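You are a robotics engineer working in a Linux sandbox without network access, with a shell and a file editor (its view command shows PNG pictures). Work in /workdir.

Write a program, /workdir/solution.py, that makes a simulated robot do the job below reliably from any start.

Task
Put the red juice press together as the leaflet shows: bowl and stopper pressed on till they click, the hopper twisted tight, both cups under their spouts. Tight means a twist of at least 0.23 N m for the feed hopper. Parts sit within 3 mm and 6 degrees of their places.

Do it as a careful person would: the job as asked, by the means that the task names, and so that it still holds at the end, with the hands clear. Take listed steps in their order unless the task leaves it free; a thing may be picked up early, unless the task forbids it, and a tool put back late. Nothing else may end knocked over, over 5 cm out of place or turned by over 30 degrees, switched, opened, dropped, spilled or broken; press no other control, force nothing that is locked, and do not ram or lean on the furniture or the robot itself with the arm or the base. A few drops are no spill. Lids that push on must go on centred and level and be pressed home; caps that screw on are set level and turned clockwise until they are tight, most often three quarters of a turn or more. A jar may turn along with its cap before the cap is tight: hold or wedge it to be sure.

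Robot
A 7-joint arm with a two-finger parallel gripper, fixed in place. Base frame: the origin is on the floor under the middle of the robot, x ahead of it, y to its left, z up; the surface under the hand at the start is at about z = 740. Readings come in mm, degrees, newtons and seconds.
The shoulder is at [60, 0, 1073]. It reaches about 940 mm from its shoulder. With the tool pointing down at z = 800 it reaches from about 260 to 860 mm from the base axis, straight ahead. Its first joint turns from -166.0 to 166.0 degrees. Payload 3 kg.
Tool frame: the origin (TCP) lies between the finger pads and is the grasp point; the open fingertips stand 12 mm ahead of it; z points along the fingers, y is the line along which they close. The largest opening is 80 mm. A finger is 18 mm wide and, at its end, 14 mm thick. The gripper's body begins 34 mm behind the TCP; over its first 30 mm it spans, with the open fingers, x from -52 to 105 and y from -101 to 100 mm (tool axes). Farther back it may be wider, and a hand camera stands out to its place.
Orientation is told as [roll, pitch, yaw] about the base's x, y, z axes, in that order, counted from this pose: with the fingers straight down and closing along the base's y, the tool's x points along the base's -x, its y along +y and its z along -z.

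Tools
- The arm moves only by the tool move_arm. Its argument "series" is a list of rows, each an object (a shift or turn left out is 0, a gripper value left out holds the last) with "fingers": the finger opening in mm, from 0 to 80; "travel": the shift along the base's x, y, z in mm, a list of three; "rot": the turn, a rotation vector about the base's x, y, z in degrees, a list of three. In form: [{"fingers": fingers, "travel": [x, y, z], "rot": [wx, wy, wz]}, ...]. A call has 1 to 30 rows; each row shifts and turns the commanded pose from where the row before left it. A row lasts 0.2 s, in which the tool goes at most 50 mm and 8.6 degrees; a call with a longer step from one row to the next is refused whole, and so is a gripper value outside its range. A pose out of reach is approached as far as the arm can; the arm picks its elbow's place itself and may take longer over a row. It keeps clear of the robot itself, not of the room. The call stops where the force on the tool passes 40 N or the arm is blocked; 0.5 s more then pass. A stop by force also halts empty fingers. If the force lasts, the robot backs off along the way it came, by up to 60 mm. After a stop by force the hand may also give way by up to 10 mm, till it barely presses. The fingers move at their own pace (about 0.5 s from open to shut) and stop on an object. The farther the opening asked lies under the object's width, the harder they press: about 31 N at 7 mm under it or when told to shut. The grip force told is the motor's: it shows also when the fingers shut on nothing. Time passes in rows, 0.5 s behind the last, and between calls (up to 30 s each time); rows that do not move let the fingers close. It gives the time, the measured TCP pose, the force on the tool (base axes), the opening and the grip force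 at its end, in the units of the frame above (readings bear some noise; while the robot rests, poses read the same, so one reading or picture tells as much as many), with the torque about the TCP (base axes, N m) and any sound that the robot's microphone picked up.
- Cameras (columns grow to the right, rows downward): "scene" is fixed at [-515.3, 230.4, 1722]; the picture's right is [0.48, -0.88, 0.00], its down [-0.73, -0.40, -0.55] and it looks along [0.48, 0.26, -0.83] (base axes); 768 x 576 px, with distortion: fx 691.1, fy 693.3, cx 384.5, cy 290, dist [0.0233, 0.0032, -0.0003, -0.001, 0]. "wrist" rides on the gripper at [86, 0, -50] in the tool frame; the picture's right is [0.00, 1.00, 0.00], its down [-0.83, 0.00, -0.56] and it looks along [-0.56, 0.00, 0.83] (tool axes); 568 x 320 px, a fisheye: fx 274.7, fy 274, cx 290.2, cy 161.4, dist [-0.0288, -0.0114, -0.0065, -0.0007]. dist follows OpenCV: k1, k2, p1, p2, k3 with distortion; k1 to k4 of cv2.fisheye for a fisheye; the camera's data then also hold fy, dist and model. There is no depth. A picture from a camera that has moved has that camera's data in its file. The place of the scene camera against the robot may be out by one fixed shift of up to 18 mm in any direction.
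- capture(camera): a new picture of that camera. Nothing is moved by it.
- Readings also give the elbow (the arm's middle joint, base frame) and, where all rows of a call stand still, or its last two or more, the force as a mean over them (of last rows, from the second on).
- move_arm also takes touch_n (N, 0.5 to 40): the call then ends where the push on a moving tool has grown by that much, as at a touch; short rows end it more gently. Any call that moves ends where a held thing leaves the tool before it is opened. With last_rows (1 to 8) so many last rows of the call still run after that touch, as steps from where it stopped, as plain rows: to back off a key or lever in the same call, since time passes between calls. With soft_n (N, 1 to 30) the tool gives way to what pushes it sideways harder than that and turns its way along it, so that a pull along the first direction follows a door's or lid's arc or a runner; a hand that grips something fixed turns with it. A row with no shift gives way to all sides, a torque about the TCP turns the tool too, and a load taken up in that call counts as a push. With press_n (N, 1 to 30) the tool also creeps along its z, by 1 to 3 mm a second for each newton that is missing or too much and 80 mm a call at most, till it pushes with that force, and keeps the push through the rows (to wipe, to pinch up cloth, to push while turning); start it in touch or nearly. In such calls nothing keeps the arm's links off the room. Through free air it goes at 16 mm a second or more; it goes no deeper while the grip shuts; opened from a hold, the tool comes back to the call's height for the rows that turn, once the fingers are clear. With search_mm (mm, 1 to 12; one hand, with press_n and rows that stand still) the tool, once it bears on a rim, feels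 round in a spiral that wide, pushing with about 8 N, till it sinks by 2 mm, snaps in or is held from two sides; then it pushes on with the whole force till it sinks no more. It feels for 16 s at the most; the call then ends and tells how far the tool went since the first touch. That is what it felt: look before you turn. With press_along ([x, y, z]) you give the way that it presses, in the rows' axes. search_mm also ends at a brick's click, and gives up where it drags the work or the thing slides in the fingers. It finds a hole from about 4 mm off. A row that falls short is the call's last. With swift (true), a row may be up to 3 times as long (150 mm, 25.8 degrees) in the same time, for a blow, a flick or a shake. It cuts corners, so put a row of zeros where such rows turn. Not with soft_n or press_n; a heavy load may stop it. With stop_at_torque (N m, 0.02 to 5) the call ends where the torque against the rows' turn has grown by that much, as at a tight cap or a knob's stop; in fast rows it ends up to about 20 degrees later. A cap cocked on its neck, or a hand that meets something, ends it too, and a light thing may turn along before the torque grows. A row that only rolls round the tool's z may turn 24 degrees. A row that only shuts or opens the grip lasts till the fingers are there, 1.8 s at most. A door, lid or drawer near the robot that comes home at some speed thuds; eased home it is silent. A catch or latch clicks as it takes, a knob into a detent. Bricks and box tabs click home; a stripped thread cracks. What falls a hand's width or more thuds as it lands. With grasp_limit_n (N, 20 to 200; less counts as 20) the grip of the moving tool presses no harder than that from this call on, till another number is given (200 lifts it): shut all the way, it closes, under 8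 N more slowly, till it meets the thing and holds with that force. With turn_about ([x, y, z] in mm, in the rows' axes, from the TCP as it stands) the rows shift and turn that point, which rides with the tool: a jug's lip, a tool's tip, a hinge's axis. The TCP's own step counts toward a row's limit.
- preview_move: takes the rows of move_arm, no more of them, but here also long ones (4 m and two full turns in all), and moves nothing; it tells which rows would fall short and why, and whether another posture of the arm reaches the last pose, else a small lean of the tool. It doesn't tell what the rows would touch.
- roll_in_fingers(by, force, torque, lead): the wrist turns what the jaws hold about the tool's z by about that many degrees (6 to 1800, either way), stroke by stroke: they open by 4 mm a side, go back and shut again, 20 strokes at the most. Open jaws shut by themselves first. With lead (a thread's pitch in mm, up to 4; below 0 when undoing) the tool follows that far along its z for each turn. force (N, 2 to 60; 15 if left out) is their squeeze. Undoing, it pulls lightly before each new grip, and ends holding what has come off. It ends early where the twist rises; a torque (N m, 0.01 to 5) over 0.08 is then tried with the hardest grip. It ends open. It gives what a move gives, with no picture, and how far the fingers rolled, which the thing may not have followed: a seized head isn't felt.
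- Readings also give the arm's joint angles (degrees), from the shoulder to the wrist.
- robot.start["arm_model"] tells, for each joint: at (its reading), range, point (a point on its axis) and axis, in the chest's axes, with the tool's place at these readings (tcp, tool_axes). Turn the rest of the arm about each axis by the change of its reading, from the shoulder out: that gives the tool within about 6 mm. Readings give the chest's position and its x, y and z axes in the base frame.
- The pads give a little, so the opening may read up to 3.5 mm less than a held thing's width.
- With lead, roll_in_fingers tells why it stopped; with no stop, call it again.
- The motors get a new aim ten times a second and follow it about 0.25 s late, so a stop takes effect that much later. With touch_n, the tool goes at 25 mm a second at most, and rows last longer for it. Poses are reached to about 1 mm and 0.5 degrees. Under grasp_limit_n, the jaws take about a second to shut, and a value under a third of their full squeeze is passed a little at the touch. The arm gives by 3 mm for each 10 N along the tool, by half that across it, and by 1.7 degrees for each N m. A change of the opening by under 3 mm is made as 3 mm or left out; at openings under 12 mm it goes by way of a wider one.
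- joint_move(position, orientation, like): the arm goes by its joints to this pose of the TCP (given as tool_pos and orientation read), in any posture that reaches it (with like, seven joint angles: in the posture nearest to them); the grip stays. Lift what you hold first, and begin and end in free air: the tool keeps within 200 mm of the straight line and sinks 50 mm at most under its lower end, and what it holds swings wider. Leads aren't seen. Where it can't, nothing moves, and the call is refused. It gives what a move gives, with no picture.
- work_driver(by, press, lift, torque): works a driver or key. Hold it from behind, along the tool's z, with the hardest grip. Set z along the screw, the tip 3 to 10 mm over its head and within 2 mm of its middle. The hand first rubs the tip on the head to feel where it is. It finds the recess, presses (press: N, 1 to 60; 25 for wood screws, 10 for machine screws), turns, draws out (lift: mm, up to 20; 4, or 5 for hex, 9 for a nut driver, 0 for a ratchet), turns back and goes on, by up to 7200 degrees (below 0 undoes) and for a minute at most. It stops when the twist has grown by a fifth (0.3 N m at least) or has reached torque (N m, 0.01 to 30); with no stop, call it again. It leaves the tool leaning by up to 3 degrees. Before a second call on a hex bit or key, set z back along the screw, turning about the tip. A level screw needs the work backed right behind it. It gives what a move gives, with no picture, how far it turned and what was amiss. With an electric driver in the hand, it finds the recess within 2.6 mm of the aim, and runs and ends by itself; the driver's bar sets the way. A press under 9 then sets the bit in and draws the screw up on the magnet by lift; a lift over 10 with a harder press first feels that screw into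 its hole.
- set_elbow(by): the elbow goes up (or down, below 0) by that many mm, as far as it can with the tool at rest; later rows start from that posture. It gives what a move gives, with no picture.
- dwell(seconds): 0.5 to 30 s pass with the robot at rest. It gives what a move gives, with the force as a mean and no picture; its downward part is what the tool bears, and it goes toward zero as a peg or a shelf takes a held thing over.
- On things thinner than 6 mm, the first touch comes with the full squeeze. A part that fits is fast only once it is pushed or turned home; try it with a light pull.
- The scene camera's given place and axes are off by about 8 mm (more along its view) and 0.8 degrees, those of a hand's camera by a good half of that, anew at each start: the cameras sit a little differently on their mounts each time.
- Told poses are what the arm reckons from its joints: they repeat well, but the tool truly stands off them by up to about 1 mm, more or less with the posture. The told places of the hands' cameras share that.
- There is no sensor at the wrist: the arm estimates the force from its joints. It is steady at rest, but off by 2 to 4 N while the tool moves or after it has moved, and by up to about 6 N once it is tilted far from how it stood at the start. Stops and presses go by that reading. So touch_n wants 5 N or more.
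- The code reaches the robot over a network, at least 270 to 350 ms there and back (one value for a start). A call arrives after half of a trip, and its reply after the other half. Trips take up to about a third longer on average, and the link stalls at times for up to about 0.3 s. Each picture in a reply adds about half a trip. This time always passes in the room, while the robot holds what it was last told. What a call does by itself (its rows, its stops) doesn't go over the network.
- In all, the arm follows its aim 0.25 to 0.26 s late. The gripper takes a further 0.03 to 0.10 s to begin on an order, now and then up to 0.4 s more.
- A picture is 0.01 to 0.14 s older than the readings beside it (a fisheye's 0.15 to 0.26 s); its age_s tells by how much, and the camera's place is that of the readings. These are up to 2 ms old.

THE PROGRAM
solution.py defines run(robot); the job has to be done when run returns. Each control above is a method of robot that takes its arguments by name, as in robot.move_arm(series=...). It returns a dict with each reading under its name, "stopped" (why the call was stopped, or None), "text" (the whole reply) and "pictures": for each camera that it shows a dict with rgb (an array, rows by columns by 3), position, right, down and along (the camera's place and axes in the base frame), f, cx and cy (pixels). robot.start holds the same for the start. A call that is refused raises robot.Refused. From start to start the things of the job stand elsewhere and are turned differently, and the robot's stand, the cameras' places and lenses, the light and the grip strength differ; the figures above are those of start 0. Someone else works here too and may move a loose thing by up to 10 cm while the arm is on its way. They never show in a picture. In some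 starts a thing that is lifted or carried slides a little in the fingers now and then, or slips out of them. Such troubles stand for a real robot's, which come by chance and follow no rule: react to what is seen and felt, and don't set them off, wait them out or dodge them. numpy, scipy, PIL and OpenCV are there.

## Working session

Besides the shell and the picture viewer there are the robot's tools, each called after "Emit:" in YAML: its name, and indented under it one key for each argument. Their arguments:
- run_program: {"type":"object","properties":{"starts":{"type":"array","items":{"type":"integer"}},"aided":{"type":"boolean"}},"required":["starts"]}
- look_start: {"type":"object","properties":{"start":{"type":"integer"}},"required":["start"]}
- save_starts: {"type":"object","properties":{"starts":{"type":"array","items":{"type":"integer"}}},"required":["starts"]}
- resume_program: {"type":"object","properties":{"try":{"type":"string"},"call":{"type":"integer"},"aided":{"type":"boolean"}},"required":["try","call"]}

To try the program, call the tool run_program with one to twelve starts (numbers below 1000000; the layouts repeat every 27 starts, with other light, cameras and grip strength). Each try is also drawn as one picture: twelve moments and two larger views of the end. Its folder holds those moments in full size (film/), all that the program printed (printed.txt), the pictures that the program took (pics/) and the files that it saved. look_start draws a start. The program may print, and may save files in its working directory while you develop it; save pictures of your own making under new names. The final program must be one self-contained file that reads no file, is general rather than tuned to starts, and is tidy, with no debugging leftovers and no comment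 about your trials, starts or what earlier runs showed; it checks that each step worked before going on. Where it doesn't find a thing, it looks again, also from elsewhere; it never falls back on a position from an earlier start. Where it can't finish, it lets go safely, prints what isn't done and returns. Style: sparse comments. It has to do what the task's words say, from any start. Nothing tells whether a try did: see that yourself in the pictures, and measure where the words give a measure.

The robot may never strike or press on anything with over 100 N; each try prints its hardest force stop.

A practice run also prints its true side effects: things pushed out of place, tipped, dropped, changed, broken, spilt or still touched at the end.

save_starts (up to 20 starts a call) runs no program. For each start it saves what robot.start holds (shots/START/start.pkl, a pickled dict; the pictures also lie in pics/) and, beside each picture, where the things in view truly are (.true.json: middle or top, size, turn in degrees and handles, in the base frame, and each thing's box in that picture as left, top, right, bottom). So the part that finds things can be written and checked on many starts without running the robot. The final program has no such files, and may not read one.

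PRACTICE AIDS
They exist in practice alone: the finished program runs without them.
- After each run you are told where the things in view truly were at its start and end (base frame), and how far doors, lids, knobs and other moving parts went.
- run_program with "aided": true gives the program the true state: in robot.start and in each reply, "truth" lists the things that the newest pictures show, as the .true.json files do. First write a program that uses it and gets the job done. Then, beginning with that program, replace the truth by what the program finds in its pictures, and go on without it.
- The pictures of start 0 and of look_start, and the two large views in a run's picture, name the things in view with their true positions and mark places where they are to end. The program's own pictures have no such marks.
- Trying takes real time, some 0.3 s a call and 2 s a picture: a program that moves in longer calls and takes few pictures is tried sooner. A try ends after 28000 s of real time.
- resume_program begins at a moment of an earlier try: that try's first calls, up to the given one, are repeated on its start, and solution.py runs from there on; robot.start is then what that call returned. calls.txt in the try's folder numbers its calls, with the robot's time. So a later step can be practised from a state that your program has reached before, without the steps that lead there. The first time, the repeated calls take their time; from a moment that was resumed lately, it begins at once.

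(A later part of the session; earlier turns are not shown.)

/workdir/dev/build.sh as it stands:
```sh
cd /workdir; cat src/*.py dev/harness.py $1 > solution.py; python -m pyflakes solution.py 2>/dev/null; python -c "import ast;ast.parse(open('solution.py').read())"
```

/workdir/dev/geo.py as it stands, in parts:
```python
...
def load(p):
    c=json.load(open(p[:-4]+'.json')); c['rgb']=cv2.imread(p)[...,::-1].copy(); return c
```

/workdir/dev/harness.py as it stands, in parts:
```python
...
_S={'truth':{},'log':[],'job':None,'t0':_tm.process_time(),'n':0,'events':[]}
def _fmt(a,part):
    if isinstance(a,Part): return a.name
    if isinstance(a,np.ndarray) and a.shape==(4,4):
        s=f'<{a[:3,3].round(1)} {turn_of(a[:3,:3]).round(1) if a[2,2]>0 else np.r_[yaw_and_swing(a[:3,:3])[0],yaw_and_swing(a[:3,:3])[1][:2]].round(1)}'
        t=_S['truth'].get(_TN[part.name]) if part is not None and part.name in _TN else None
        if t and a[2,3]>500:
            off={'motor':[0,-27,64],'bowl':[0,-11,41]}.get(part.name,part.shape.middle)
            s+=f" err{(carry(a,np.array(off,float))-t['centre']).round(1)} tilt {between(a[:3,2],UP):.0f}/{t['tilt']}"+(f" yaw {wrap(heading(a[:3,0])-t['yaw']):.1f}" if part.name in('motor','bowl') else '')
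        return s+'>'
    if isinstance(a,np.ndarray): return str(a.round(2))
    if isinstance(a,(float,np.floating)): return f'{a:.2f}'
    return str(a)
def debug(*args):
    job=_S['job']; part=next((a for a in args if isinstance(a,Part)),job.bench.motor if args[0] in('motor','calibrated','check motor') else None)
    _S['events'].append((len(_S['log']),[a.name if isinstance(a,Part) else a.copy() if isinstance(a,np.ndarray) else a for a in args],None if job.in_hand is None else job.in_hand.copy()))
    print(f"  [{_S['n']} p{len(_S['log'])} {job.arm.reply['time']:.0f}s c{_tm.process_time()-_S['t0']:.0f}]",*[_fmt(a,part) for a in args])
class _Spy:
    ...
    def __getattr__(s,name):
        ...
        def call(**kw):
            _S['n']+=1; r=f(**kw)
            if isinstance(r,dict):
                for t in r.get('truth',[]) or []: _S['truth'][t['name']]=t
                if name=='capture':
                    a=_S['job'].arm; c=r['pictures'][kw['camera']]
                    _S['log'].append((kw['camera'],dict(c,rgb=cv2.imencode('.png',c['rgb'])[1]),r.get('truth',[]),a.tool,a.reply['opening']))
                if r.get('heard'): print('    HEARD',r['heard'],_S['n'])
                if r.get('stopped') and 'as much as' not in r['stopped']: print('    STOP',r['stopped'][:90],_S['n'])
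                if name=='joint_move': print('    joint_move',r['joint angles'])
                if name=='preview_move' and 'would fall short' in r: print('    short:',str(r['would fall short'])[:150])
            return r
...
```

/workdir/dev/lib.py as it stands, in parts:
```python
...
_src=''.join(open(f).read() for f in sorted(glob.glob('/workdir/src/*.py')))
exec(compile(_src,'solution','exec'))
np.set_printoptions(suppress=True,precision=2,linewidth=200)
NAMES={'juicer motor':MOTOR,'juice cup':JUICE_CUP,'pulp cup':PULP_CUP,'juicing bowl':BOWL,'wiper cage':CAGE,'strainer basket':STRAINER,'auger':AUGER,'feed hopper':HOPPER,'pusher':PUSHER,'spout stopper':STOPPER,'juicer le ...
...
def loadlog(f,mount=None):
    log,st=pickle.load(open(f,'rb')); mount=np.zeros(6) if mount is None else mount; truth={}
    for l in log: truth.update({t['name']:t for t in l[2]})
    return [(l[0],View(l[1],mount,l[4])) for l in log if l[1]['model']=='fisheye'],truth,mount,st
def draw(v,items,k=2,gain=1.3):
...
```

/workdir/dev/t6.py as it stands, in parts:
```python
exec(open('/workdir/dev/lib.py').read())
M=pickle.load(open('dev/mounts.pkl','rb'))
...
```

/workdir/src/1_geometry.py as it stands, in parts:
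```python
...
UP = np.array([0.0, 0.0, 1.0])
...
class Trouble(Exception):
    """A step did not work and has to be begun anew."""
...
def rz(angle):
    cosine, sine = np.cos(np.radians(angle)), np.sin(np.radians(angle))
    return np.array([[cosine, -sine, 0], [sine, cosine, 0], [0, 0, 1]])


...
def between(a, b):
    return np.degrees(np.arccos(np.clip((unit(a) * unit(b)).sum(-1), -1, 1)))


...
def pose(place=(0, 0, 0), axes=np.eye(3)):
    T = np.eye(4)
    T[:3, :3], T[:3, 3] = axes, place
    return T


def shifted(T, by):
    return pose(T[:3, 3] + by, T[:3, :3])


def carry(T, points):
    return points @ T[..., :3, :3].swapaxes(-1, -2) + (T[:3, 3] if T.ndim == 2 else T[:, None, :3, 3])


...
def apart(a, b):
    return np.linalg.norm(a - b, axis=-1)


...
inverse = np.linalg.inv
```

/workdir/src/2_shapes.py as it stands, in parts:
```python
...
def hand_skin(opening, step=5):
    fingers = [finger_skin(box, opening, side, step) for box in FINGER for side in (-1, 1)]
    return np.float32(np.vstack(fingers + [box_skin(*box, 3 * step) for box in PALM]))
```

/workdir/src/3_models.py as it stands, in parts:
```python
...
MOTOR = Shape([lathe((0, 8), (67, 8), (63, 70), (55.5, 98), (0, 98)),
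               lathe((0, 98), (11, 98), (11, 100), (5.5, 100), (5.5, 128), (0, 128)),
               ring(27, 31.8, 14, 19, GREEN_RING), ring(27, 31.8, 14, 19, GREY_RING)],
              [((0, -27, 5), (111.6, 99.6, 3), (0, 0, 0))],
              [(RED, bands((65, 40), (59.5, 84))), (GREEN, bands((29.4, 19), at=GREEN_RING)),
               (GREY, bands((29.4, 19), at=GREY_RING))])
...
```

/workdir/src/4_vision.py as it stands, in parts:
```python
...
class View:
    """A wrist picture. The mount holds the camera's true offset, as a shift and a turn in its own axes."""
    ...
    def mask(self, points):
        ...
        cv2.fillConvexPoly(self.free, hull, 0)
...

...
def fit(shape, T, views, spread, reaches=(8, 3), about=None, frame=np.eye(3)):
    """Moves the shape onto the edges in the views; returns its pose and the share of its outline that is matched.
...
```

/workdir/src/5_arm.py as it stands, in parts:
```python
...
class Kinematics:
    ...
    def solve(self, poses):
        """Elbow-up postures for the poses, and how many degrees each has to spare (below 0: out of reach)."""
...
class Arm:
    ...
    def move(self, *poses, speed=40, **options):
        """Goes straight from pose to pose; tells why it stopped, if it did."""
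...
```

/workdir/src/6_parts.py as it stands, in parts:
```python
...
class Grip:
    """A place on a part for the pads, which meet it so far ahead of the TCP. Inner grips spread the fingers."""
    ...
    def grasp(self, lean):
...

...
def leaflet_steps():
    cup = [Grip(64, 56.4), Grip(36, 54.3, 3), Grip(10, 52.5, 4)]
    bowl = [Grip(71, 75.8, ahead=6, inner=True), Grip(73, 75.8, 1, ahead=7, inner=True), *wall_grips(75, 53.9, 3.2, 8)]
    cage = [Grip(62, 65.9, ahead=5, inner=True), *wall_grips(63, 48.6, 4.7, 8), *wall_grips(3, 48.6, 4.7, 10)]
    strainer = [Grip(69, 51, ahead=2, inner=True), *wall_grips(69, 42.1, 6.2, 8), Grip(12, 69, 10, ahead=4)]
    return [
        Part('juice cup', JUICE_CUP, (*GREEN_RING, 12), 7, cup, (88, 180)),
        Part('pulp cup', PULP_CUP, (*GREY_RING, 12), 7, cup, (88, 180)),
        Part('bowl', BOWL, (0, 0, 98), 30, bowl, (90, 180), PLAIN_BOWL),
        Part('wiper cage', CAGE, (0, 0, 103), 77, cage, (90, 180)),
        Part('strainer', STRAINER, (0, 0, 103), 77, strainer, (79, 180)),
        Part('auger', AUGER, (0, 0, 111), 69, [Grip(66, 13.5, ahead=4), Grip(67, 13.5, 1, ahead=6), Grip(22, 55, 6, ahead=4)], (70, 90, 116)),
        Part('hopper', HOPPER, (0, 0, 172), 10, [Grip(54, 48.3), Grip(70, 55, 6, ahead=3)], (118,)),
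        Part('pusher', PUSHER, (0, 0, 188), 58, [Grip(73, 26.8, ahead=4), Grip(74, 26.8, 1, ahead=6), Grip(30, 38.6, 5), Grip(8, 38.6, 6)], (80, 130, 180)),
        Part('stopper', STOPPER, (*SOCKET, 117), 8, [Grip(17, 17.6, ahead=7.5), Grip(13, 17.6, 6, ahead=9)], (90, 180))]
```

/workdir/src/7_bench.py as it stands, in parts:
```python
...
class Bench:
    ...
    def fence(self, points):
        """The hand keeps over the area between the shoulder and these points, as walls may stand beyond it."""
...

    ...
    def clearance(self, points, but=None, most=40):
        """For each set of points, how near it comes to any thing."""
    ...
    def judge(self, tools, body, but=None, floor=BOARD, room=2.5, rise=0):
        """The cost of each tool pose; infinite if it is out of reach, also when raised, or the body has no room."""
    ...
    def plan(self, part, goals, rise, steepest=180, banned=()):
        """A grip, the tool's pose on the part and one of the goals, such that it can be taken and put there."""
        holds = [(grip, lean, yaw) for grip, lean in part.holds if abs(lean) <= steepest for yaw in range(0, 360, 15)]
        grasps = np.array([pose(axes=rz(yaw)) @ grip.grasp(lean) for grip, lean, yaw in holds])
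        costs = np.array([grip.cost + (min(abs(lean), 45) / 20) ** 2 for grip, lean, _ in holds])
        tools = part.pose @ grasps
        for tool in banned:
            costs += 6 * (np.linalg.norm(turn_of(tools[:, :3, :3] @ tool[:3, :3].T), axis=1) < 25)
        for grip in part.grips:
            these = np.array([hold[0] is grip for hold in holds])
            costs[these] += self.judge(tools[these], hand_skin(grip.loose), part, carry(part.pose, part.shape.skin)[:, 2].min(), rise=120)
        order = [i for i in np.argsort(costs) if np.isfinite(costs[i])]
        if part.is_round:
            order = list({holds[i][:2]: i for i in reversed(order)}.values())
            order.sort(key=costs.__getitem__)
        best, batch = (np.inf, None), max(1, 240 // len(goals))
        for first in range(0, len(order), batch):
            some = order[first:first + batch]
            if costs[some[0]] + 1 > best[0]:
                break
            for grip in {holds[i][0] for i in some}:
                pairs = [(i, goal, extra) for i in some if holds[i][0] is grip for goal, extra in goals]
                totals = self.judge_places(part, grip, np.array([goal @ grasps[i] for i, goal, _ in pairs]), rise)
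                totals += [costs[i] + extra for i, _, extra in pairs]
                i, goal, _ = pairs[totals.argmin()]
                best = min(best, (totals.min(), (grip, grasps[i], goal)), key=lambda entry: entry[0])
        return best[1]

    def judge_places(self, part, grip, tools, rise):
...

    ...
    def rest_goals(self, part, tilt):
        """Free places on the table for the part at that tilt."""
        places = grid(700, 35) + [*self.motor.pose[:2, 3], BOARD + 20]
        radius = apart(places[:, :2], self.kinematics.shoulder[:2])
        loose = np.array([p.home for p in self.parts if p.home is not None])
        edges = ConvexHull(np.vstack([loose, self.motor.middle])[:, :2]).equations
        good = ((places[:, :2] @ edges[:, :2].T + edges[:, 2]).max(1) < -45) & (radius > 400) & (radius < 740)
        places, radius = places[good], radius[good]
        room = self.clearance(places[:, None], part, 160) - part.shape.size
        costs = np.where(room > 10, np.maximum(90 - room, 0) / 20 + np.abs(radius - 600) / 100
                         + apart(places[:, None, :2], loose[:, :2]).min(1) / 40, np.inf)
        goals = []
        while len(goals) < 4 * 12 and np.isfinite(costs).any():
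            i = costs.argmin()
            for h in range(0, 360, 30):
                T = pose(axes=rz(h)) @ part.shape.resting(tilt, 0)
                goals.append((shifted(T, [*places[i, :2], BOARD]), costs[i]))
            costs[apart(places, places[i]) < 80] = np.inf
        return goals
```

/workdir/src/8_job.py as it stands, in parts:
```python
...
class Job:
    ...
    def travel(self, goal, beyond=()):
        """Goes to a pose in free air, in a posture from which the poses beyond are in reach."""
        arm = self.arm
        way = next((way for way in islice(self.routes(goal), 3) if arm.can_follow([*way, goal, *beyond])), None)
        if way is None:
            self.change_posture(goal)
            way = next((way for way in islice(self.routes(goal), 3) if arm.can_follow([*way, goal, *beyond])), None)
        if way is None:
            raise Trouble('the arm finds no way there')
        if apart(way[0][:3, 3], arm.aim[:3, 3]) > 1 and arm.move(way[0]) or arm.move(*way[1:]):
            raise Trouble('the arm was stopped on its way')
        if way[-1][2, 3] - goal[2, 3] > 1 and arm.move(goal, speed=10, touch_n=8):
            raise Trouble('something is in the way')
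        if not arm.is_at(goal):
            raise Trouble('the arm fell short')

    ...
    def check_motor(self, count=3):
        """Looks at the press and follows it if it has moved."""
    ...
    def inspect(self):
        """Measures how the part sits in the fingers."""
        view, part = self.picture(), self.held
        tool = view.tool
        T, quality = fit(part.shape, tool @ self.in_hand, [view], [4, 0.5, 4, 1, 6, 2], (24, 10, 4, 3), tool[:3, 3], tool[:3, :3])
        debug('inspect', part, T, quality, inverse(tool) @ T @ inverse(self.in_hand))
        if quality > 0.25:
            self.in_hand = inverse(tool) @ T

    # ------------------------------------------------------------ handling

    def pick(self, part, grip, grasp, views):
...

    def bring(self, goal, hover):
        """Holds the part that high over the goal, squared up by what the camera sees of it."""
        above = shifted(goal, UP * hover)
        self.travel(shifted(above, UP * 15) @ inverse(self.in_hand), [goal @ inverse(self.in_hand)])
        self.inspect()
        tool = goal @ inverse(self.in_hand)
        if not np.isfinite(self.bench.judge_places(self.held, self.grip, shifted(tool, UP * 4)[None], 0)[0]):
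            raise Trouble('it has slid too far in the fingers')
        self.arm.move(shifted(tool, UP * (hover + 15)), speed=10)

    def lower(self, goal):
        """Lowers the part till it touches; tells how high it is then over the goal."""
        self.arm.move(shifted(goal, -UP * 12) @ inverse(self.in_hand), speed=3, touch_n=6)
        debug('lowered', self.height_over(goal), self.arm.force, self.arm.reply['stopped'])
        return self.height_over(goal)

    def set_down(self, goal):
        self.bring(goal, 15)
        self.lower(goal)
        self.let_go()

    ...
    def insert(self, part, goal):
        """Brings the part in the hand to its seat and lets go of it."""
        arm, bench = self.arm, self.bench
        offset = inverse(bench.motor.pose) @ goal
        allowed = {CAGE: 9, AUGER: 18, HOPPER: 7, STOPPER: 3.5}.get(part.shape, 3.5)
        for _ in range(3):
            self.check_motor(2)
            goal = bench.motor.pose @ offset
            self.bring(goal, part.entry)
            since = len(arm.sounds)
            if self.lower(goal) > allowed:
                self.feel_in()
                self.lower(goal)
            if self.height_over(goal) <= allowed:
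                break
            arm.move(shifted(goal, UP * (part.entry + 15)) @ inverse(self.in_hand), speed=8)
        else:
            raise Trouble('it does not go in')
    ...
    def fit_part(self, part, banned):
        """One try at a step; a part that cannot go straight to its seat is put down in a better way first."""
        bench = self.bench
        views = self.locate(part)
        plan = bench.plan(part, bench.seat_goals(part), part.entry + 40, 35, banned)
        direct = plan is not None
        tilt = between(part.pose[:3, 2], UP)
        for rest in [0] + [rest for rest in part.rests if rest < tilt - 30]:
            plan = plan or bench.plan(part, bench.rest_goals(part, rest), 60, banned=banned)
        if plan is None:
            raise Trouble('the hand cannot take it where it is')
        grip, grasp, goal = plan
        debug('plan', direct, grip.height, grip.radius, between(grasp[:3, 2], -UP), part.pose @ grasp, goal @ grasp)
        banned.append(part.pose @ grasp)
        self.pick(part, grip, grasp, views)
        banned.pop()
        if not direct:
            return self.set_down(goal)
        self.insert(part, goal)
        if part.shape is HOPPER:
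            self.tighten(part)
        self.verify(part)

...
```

```bash
cd /workdir; head -16 runs/017_start26/printed.txt | cut -c1-200
python - <<'E'
s=open('dev/harness.py').read()
s=s.replace("def _fmt(a,part):","_F=open('debug.txt','w'); _print=print\ndef print(*a): _print(*a); _print(*a,file=_F,flush=True)\ndef _dbg(*a): _print(*a,file=_F,flush=True)\ndef _fmt(a,part):")
s=s.replace('    print(f"  [{','    _dbg(f"  [{').replace("print('    HEARD","_dbg('    HEARD").replace("print('    STOP","_dbg('    STOP").replace("print('    joint_move","_dbg('    joint_move").replace("print('    short","_dbg('    short")
s=s.replace("None if job.in_hand is None else job.in_hand.copy()))","None if job.in_hand is None else job.in_hand.copy(),[(t.pose,t.home,t.seated) for t in (job.bench.motor,job.bench.leaflet,*job.bench.parts)],job.bench.area))")
open('dev/harness.py','w').write(s)
s=open('dev/lib.py').read()
s=s.replace("exec(compile(_src,'solution','exec'))","exec(compile(_src,'solution','exec'))\ndef debug(*a): pass")
s=s.replace("View(l[1],mount,l[4])","View(l[1],mount,l[3],l[4])")
s+='''
class Log:
    def __init__(s,run):
        s.log,s.events,s.mount,s.start=pickle.load(open(f'/workdir/runs/{run}/log2.pkl','rb'))
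    def view(s,p):
        l=s.log[p-1]; return View(dict(l[1],rgb=cv2.imdecode(l[1]['rgb'],1)),s.mount,l[3],l[4])
    def truth(s,p):
        t={}
        for l in s.log[:p]: t.update({x['name']:x for x in l[2]})
        return t
    def bench(s,p,which=-1):
        e=[e for e in s.events if e[0]<=p][which]; b=Bench(Kinematics(s.start)); b.area=e[4]
        for t,(T,h,sd) in zip((b.motor,b.leaflet,*b.parts),e[3]): t.pose,t.home,t.seated=T,h,sd
        return b
'''
open('dev/lib.py','w').write(s)
E
python - <<'E'
exec(open('/workdir/dev/lib.py').read())
L=Log('017_start26'); b=Bench(Kinematics(L.start)); P={p.name:p for p in b.parts}
for n,a,ih in L.events:
    if a[0]=='calibrated': b.motor.pose=a[1]
    if a[0]=='leaflet': b.leaflet.pose=a[1]
    if a[0]=='survey': P[a[1]].pose=a[2]; P[a[1]].home=P[a[1]].middle
    if a[0]=='locate': P[a[1]].pose=a[2]
b.fence([p.home for p in b.parts]); part=b.parts[0]
print(len(b.rest_goals(part,0)),[g[0][:3,3] for g in b.rest_goals(part,0)[::12]])
g=part.grips[0]
for lean in (-50,-45,-40,40,45,50):
    tools=np.array([part.pose@pose(axes=rz(y))@g.grasp(lean) for y in range(0,360,15)]); l=between(tools[:,:3,2],-UP); k=l.argmin()
    T=tools[k]; print(lean,l[k],carry(T,hand_skin(g.loose))[:,2].min(),b.kinematics.solve(T[None]),b.clearance(carry(T[None],hand_skin(g.loose)),part))
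E
```

```text
  [13 p4 14s c2] motor <[364.9 482.6 738.7] [ 0.  -0.  36.7] err[-1.  -0.1 -1.3] tilt 0/0 yaw -0.3> 0.58 0.30
  [37 p10 40s c5] leaflet <[486.5 873.9 738.7] [  0.    0.  -50.3]> 0.22
  [57 p15 64s c7] calibrated <[366.1 482.8 739.9] [-0.  -0.  37.3] err[ 0.5  0.4 -0.1] tilt 0/0 yaw 0.3> 0.68 [-1.85  0.81  2.33 -0.02  0.17 -0.6 ]
  [57 p15 64s c8] survey juice cup <[105.1 567.9 748.3] [ 0.  0. -0.] err[ 0.1 -0.1  0.3] tilt 0/0> 0.40
  [57 p15 64s c11] survey bowl <[294.5 718.1 747.8] [ 0.   0.  34.4] err[ 0.7 -0.  -0.2] tilt 0/0 yaw 0.4> 0.34
  [57 p15 64s c11] survey strainer <[634.4 202.5 747.1] [0. 0. 0.] err[-0.6  0.5 -0.9] tilt 0/0> 0.37
  [57 p15 64s c12] survey auger <[522.6 281.4 747.8] [-0.  0. -0.] err[-1.4  0.4 -0.2] tilt 0/0> 0.28
  [57 p15 64s c12] survey hopper <[742.  320.2 747.1] [0. 0. 0.] err[-0.   0.2 -0.9] tilt 0/0> 0.37
  [57 p15 64s c12] survey stopper <[ 93.7 795.1 747.8] [ 0. -0.  0.] err[ 0.7  0.1 -0.2] tilt 0/0> 0.31
  [57 p15 64s c13] survey pulp cup <[434.5 219.1 747.9] [-0. -0.  0.] err[ 0.5  0.1 -0.1] tilt 0/0> 0.33
  [57 p15 64s c14] survey wiper cage <[ 14.5 708.9 748. ] [0. 0. 0.] err[ 0.5 -0.1 -0. ] tilt 0/0> 0.26
  [57 p15 64s c14] survey pusher <[610.3 385.4 748.1] [ 0. -0.  0.] err[ 0.3 -0.6  0.1] tilt 0/0> 0.36
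  [69 p18 89s c15] locate juice cup <[105.1 568.  748. ] [-0.  0. -0.] err[ 0.1 -0.  -0. ] tilt 0/0> 0.35
  [69 p18 89s c16] plan True 64 0.00 0.00 <[105.1 568.  812. ] [-15.  -0.   0.]> <[361.6 376.4 815.9] [112.3   0.   -0. ]>
  [75 p19 104s c16] before grasp juice cup <[104.7 568.3 748.4] [-0. -0. -0.] err[-0.3  0.3  0.4] tilt 0/0> 0.59 0.30 [-0.36  0.29  0.45]
  [75 p19 104s c16] grasp juice cup <[105.  568.1 748.1] [-0. -0. -0.] err[-0.   0.1  0.1] tilt 0/0>
48 [array([156.11, 587.84, 748.  ]), array([611.11, 307.84, 748.  ]), array([156.11, 692.84, 748.  ]), array([436.11, 307.84, 748.  ])]
-50 36.82515336794075 750.0190258207988 (array([[  73.78,   59.92,    1.83,   67.33,    7.69,   88.51, -167.13]]), array([25.33])) [-2.]
-45 41.82515282255467 740.0770083311545 (array([[  73.37,   65.58,    2.01,   57.59,    8.35,   97.47, -166.75]]), array([15.59])) [-1.25]
-40 46.825152374310235 730.4108907393122 (array([[  73.01,   73.84,    2.29,   43.31,    9.12,  108.35, -165.83]]), array([1.31])) [-2.35]
40 46.825152374310235 761.5439092823764 (array([[ 73.02,  73.79,   2.29,  43.38,   9.12, 108.32,  14.17]]), array([1.38])) [-1.75]
45 41.82515282255467 761.374118415727 (array([[73.37, 65.55,  2.01, 57.63,  8.35, 97.45, 13.25]]), array([15.63])) [-1.]
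50 36.82515336794075 761.3180599275825 (array([[73.78, 59.89,  1.83, 67.36,  7.69, 88.5 , 12.88]]), array([25.36])) [-0.75]
```

View /workdir/runs/017_start26/film.png

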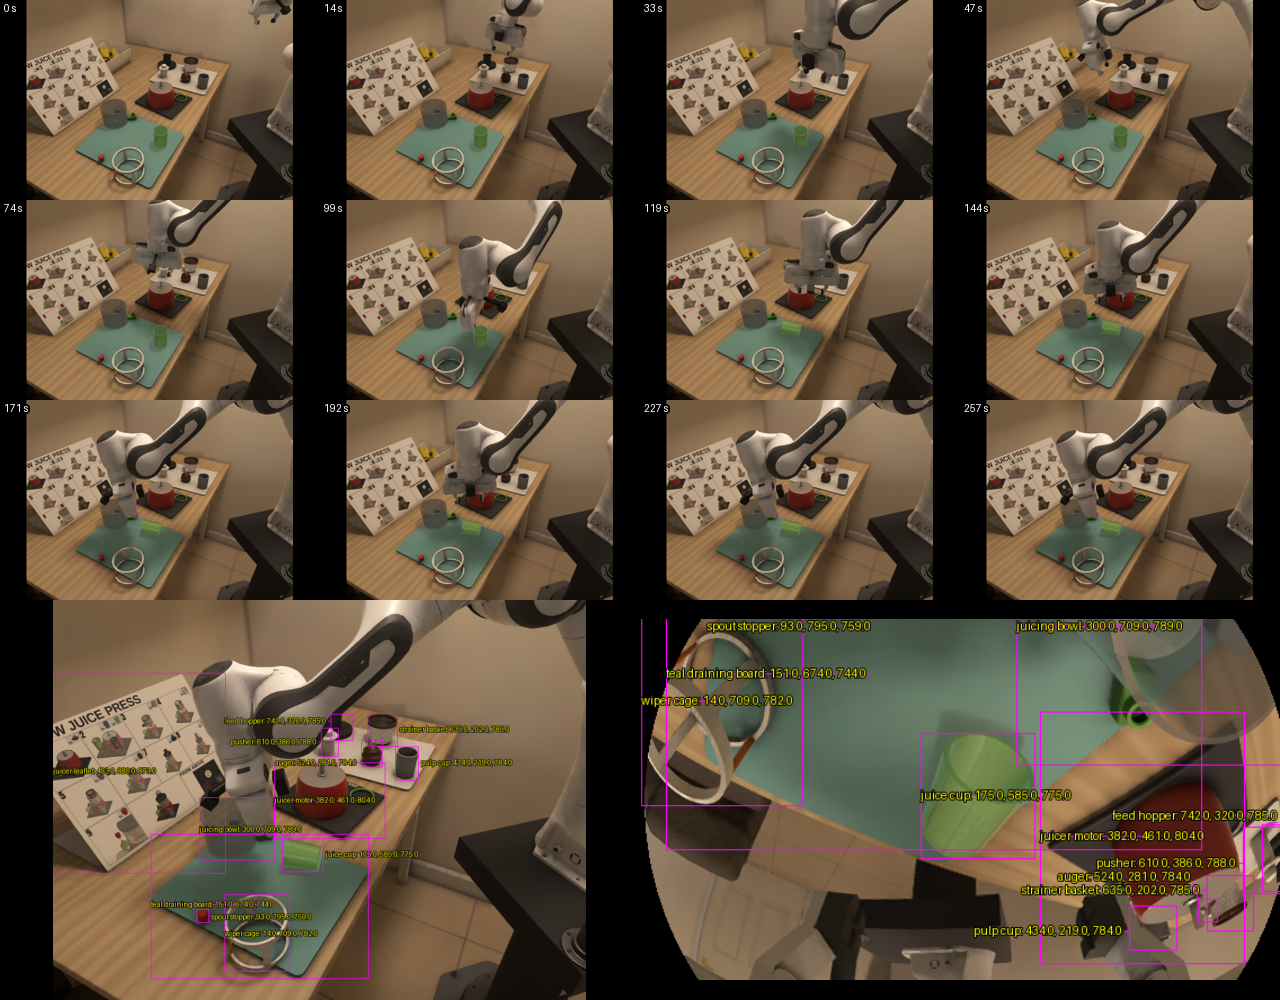

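```bash
cd /workdir; sed -n 76,86p runs/017_start26/calls.txt | cut -c1-330; head -3 runs/017_start26/calls.txt | cut -c1-200; sed -n 9,12p runs/011_start26/printed.txt | cut -c1-250; sed -n 20,31p runs/008_start0/printed.txt | cut -c1-200
```

```text
76 107.0 s move_arm
77 108.8 s move_arm
78 109.1 s capture
79 111.0 s move_arm
80 111.4 s preview_move
81 111.8 s preview_move
82 113.3 s move_arm
83 114.7 s move_arm
84 116.1 s move_arm
85 119.0 s dwell
86 119.4 s preview_move
1 0.2 s capture
2 1.0 s preview_move
3 1.4 s preview_move
9 go [360.8 376.2 835. ] {} -> [360.7, 375.7, 835.1] [0.1, 0.0, -92.8] F [0.9, -0.9, -2.5] [0.3, 0.13, -0.12] 56.8 35.8 |  {}
      {'name': 'juice cup', 'centre': [356.0, 364.0, 806.0], 'size': [58.0, 58.0, 72.0], 'yaw': 34.0, 'tilt': 7, 'foot_top_z': [765.0, 846.0]}
11 go [360.8 376.2 800. ] {'touch_n': 6} -> [360.9, 377.0, 826.6] [0.0, 0.0, -92.8] F [2.3, 0.8, -1.2] [-0.13, 0.41, -0.06] 56.6 34.7 | stopped in row 5: the force on the tool changed by as much a {}
      {'name': 'juice cup', 'centre': [357.0, 364.0, 798.0], 'size': [58.0, 58.0, 72.0], 'yaw': 33.0, 'tilt': 7, 'foot_top_z': [758.0, 837.0]}
      {'name': 'juice cup', 'centre': [-143.0, 318.0, 784.0], 'size': [58.0, 58.0, 72.0], 'yaw': -90.0, 'tilt': 0, 'foot_top_z': [748.0, 820.0]}
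      {'name': 'juicer leaflet', 'centre': [-114.0, 779.0, 873.0], 'size': [420.0, 193.0, 265.0], 'yaw': -4.0, 'tilt': 0, 'foot_top_z': [740.0, 1005.0]}
17 go [ -2.4 432.9 930. ] {} -> [-2.1, 432.4, 929.9] [0.0, 0.0, 49.9] F [0.5, 1.3, -0.6] [-0.24, 0.07, -0.03] 75.1 0.1 | None {}
18 go [472.2 318.  930. ] {} -> [472.2, 318.2, 929.8] [0.4, 0.4, 40.2] F [-1.0, 1.4, 0.3] [-0.25, -0.22, -0.01] 79.9 0.2 | None {}
19 go [472.2 318.  930. ] {} -> [471.5, 318.4, 930.0] [0.2, 0.3, 40.1] F [-0.8, 1.7, 0.4] [-0.25, -0.21, 0.05] 79.9 0.0 | None {}
20 go [472.2 318.  813. ] {} -> [472.0, 317.8, 813.0] [0.2, 0.3, 40.1] F [1.6, 1.7, 1.6] [-0.25, 0.17, 0.17] 79.9 0.0 | None {}
21 grip 50 -> [471.8, 317.7, 812.7] [0.2, 0.3, 40.1] F [1.5, 1.7, 1.4] [-0.24, 0.18, 0.15] 56.4 31.0 | None {}
22 go [472.2 318.  930. ] {} -> [471.6, 317.6, 929.4] [0.2, 0.3, 40.1] F [0.7, 1.1, -0.4] [-0.1, 0.21, -0.13] 56.4 31.0 | None {}
      {'name': 'pulp cup', 'centre': [472.0, 318.0, 901.0], 'size': [58.0, 58.0, 72.0], 'yaw': 162.0, 'tilt': 0, 'foot_top_z': [865.0, 937.0]}
24 go [472.2 318.  930. ] {} -> [471.8, 317.8, 929.4] [0.2, 0.3, 40.1] F [0.9, 1.1, -0.1] [-0.12, 0.24, -0.13] 56.4 30.8 | None {}
25 go [133.6 433.9 930. ] {} -> [132.2, 433.5, 930.0] [0.0, 0.5, 130.3] F [0.8, 1.6, 0.1] [-0.05, 0.02, 0.01] 49.6 0.0 | stopped in row 11: the held thing left the tool; the commanded pose is now the 
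26 go [132.2 433.5 930. ] {} -> [132.3, 433.4, 930.0] [0.0, 0.4, 130.1] F [0.9, 1.7, 0.2] [-0.02, 0.09, -0.01] 49.6 0.1 | None {}
```

```bash
cd /workdir; python - <<'E'
s=open('src/6_parts.py').read()
s=s.replace("cup = [Grip(64, 56.4), Grip(36, 54.3, 3), Grip(10, 52.5, 4)]","cup = [Grip(49, 55.6), Grip(57, 56.2, 0.7), Grip(64, 56.4, 1.5), Grip(36, 54.6, 1), Grip(10, 52.6, 4)]")
open('src/6_parts.py','w').write(s)
s=open('src/7_bench.py').read()
s=s.replace("""            costs[apart(places, places[i]) < 80] = np.inf
        return goals
""","""            costs[apart(places, places[i]) < 80] = np.inf
        if not tilt:
            return goals
        onward = np.full(len(goals), np.inf)
        for grip, lean in part.holds:
            if 40 <= lean <= 50 and not grip.inner:
                tools = np.array([goal @ pose(axes=rz(yaw)) @ grip.grasp(lean) for goal, _ in goals for yaw in (0, 180)])
                onward = np.minimum(onward, self.judge(tools, hand_skin(grip.loose), part, room=10).reshape(-1, 2).min(1))
        return [(goal, cost + min(more, 30)) for (goal, cost), more in zip(goals, onward)]
""")
s=s.replace("""        best, batch = (np.inf, None), max(1, 240 // len(goals))
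        for first in range(0, len(order), batch):""","""        best, batch = (np.inf, None), 240 // max(len(goals), 1)
        for first in range(0, len(order) * bool(goals), batch):""")
s=s.replace("if costs[some[0]] + 1 > best[0]:","if costs[some[0]] + min(extra for _, extra in goals) + 1 > best[0]:")
open('src/7_bench.py','w').write(s)
s=open('src/8_job.py').read()
s=s.replace("for rest in [0] + [rest for rest in part.rests if rest < tilt - 30]:","for rest in [0] + [rest for rest in part.rests if rest < min(tilt + 15, 180)]:")
s=s.replace("""        if apart(way[0][:3, 3], arm.aim[:3, 3]) > 1 and arm.move(way[0]) or arm.move(*way[1:]):""","""        speed = 25 if self.held else 40
        if apart(way[0][:3, 3], arm.aim[:3, 3]) > 1 and arm.move(way[0], speed=speed) or arm.move(*way[1:], speed=speed):""")
s=s.replace("""        if quality > 0.25:
            self.in_hand = inverse(tool) @ T
""","""        if quality > 0.25:
            self.in_hand = inverse(tool) @ T
        view.mask(carry(tool @ self.in_hand, part.shape.skin))
        return view
""")
a=s.index("    def bring("); b=s.index("    def lower(")
s=s[:a]+'''    def bring(self, goal, height):
        """Holds the part that high over the goal; gives the picture taken there."""
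        self.travel(shifted(goal, UP * height) @ inverse(self.in_hand), [goal @ inverse(self.in_hand)])
        return self.inspect()

    def square_up(self, goal, height):
        tool = goal @ inverse(self.in_hand)
        if not np.isfinite(self.bench.judge_places(self.held, self.grip, shifted(tool, UP * 4)[None], 0)[0]):
            raise Trouble('it has slid too far in the fingers')
        self.arm.move(shifted(tool, UP * height), speed=10)

'''+s[b:]
s=s.replace("""        self.bring(goal, 15)
        self.lower(goal)""","""        self.bring(goal, 30)
        self.square_up(goal, 25)
        self.lower(goal)""")
s=s.replace("""            self.check_motor(2)
            goal = bench.motor.pose @ offset
            self.bring(goal, part.entry)
""","""            view = self.bring(goal, part.entry + 25)
            T, quality = fit(MOTOR, bench.motor.pose, [view], [2, 2, 0.3, 0, 0, 1], (6, 3))
            debug('motor', T, quality, T[:3, 3] - bench.motor.pose[:3, 3])
            if quality < 0.25 or apart(T[:3, 3], bench.motor.pose[:3, 3]) > 3:
                self.check_motor()
                goal = bench.motor.pose @ offset
                self.bring(goal, part.entry + 25)
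            self.square_up(goal, part.entry + 15)
""")
open('src/8_job.py','w').write(s)
E
sh dev/build.sh
```

```text
(no output)
```

Emit:
run_program:
  starts: [26]
  aided: true

```text
start 26: the program ran to its end; ended at 606 s after 415 calls; force stops 0; side effects: none; picture: runs/018_start26/film.png
truly, at the start (base frame, mm): juicer motor middle [382.0, 461.0, 804.0], turned 37.0 degrees; juice cup middle [105.0, 568.0, 784.0], turned -151.0 degrees; pulp cup middle [434.0, 219.0, 784.0], turned 62.0 degrees; wiper cage middle [14.0, 709.0, 782.0], turned 6.0 degrees; strainer basket middle [635.0, 202.0, 785.0], turned -138.0 degrees; auger middle [524.0, 281.0, 784.0], turned 37.0 degrees; pusher middle [610.0, 386.0, 788.0], turned 128.0 degrees; juicing bowl middle [300.0, 709.0, 789.0], turned 34.0 degrees; feed hopper middle [742.0, 320.0, 785.0], turned 90.0 degrees; spout stopper middle [93.0, 795.0, 759.0], turned 105.0 degrees
truly, at the end (base frame, mm): juicer motor middle [382.0, 461.0, 804.0], turned 37.0 degrees; juice cup middle [362.0, 377.0, 788.0], turned 172.0 degrees; pulp cup middle [470.0, 458.0, 788.0], turned 33.0 degrees; wiper cage middle [367.0, 482.0, 877.0], turned 43.0 degrees; strainer basket middle [368.0, 482.0, 880.0], turned 120.0 degrees; auger middle [366.0, 483.0, 891.0], turned 21.0 degrees; pusher middle [610.0, 386.0, 788.0], turned 128.0 degrees; juicing bowl middle [373.0, 474.0, 879.0], turned 37.0 degrees; feed hopper middle [742.0, 320.0, 785.0], turned 90.0 degrees; spout stopper middle [93.0, 795.0, 759.0], turned 105.0 degrees; white draining board middle [580.0, 264.0, 744.0], turned -45.0 degrees; yellow football shirt middle [900.0, 690.0, 780.0], its own corners (two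 of the hem, then the upper outer ends) [[961.0, 666.0, 745.0], [892.0, 668.0, 745.0], [833.0, 774.0, 745.0], [911.0, 736.0, 745.0]], the middle of its top edge [902.0, 714.0, 823.0], 16% lying open; wash basket middle [878.0, 694.0, 790.0], turned -45.0 degrees
pulp cup: it slipped out of the fingers
bowl: the grasp did not take
hopper: the arm fell short
hopper: the arm fell short
hopper: the arm fell short
hopper: the arm fell short
hopper: the arm fell short
hopper: the arm fell short
hopper: the arm fell short
hopper: the arm fell short
hopper: the arm fell short
hopper: the arm fell short
Not done: hopper, pusher, stopper
```

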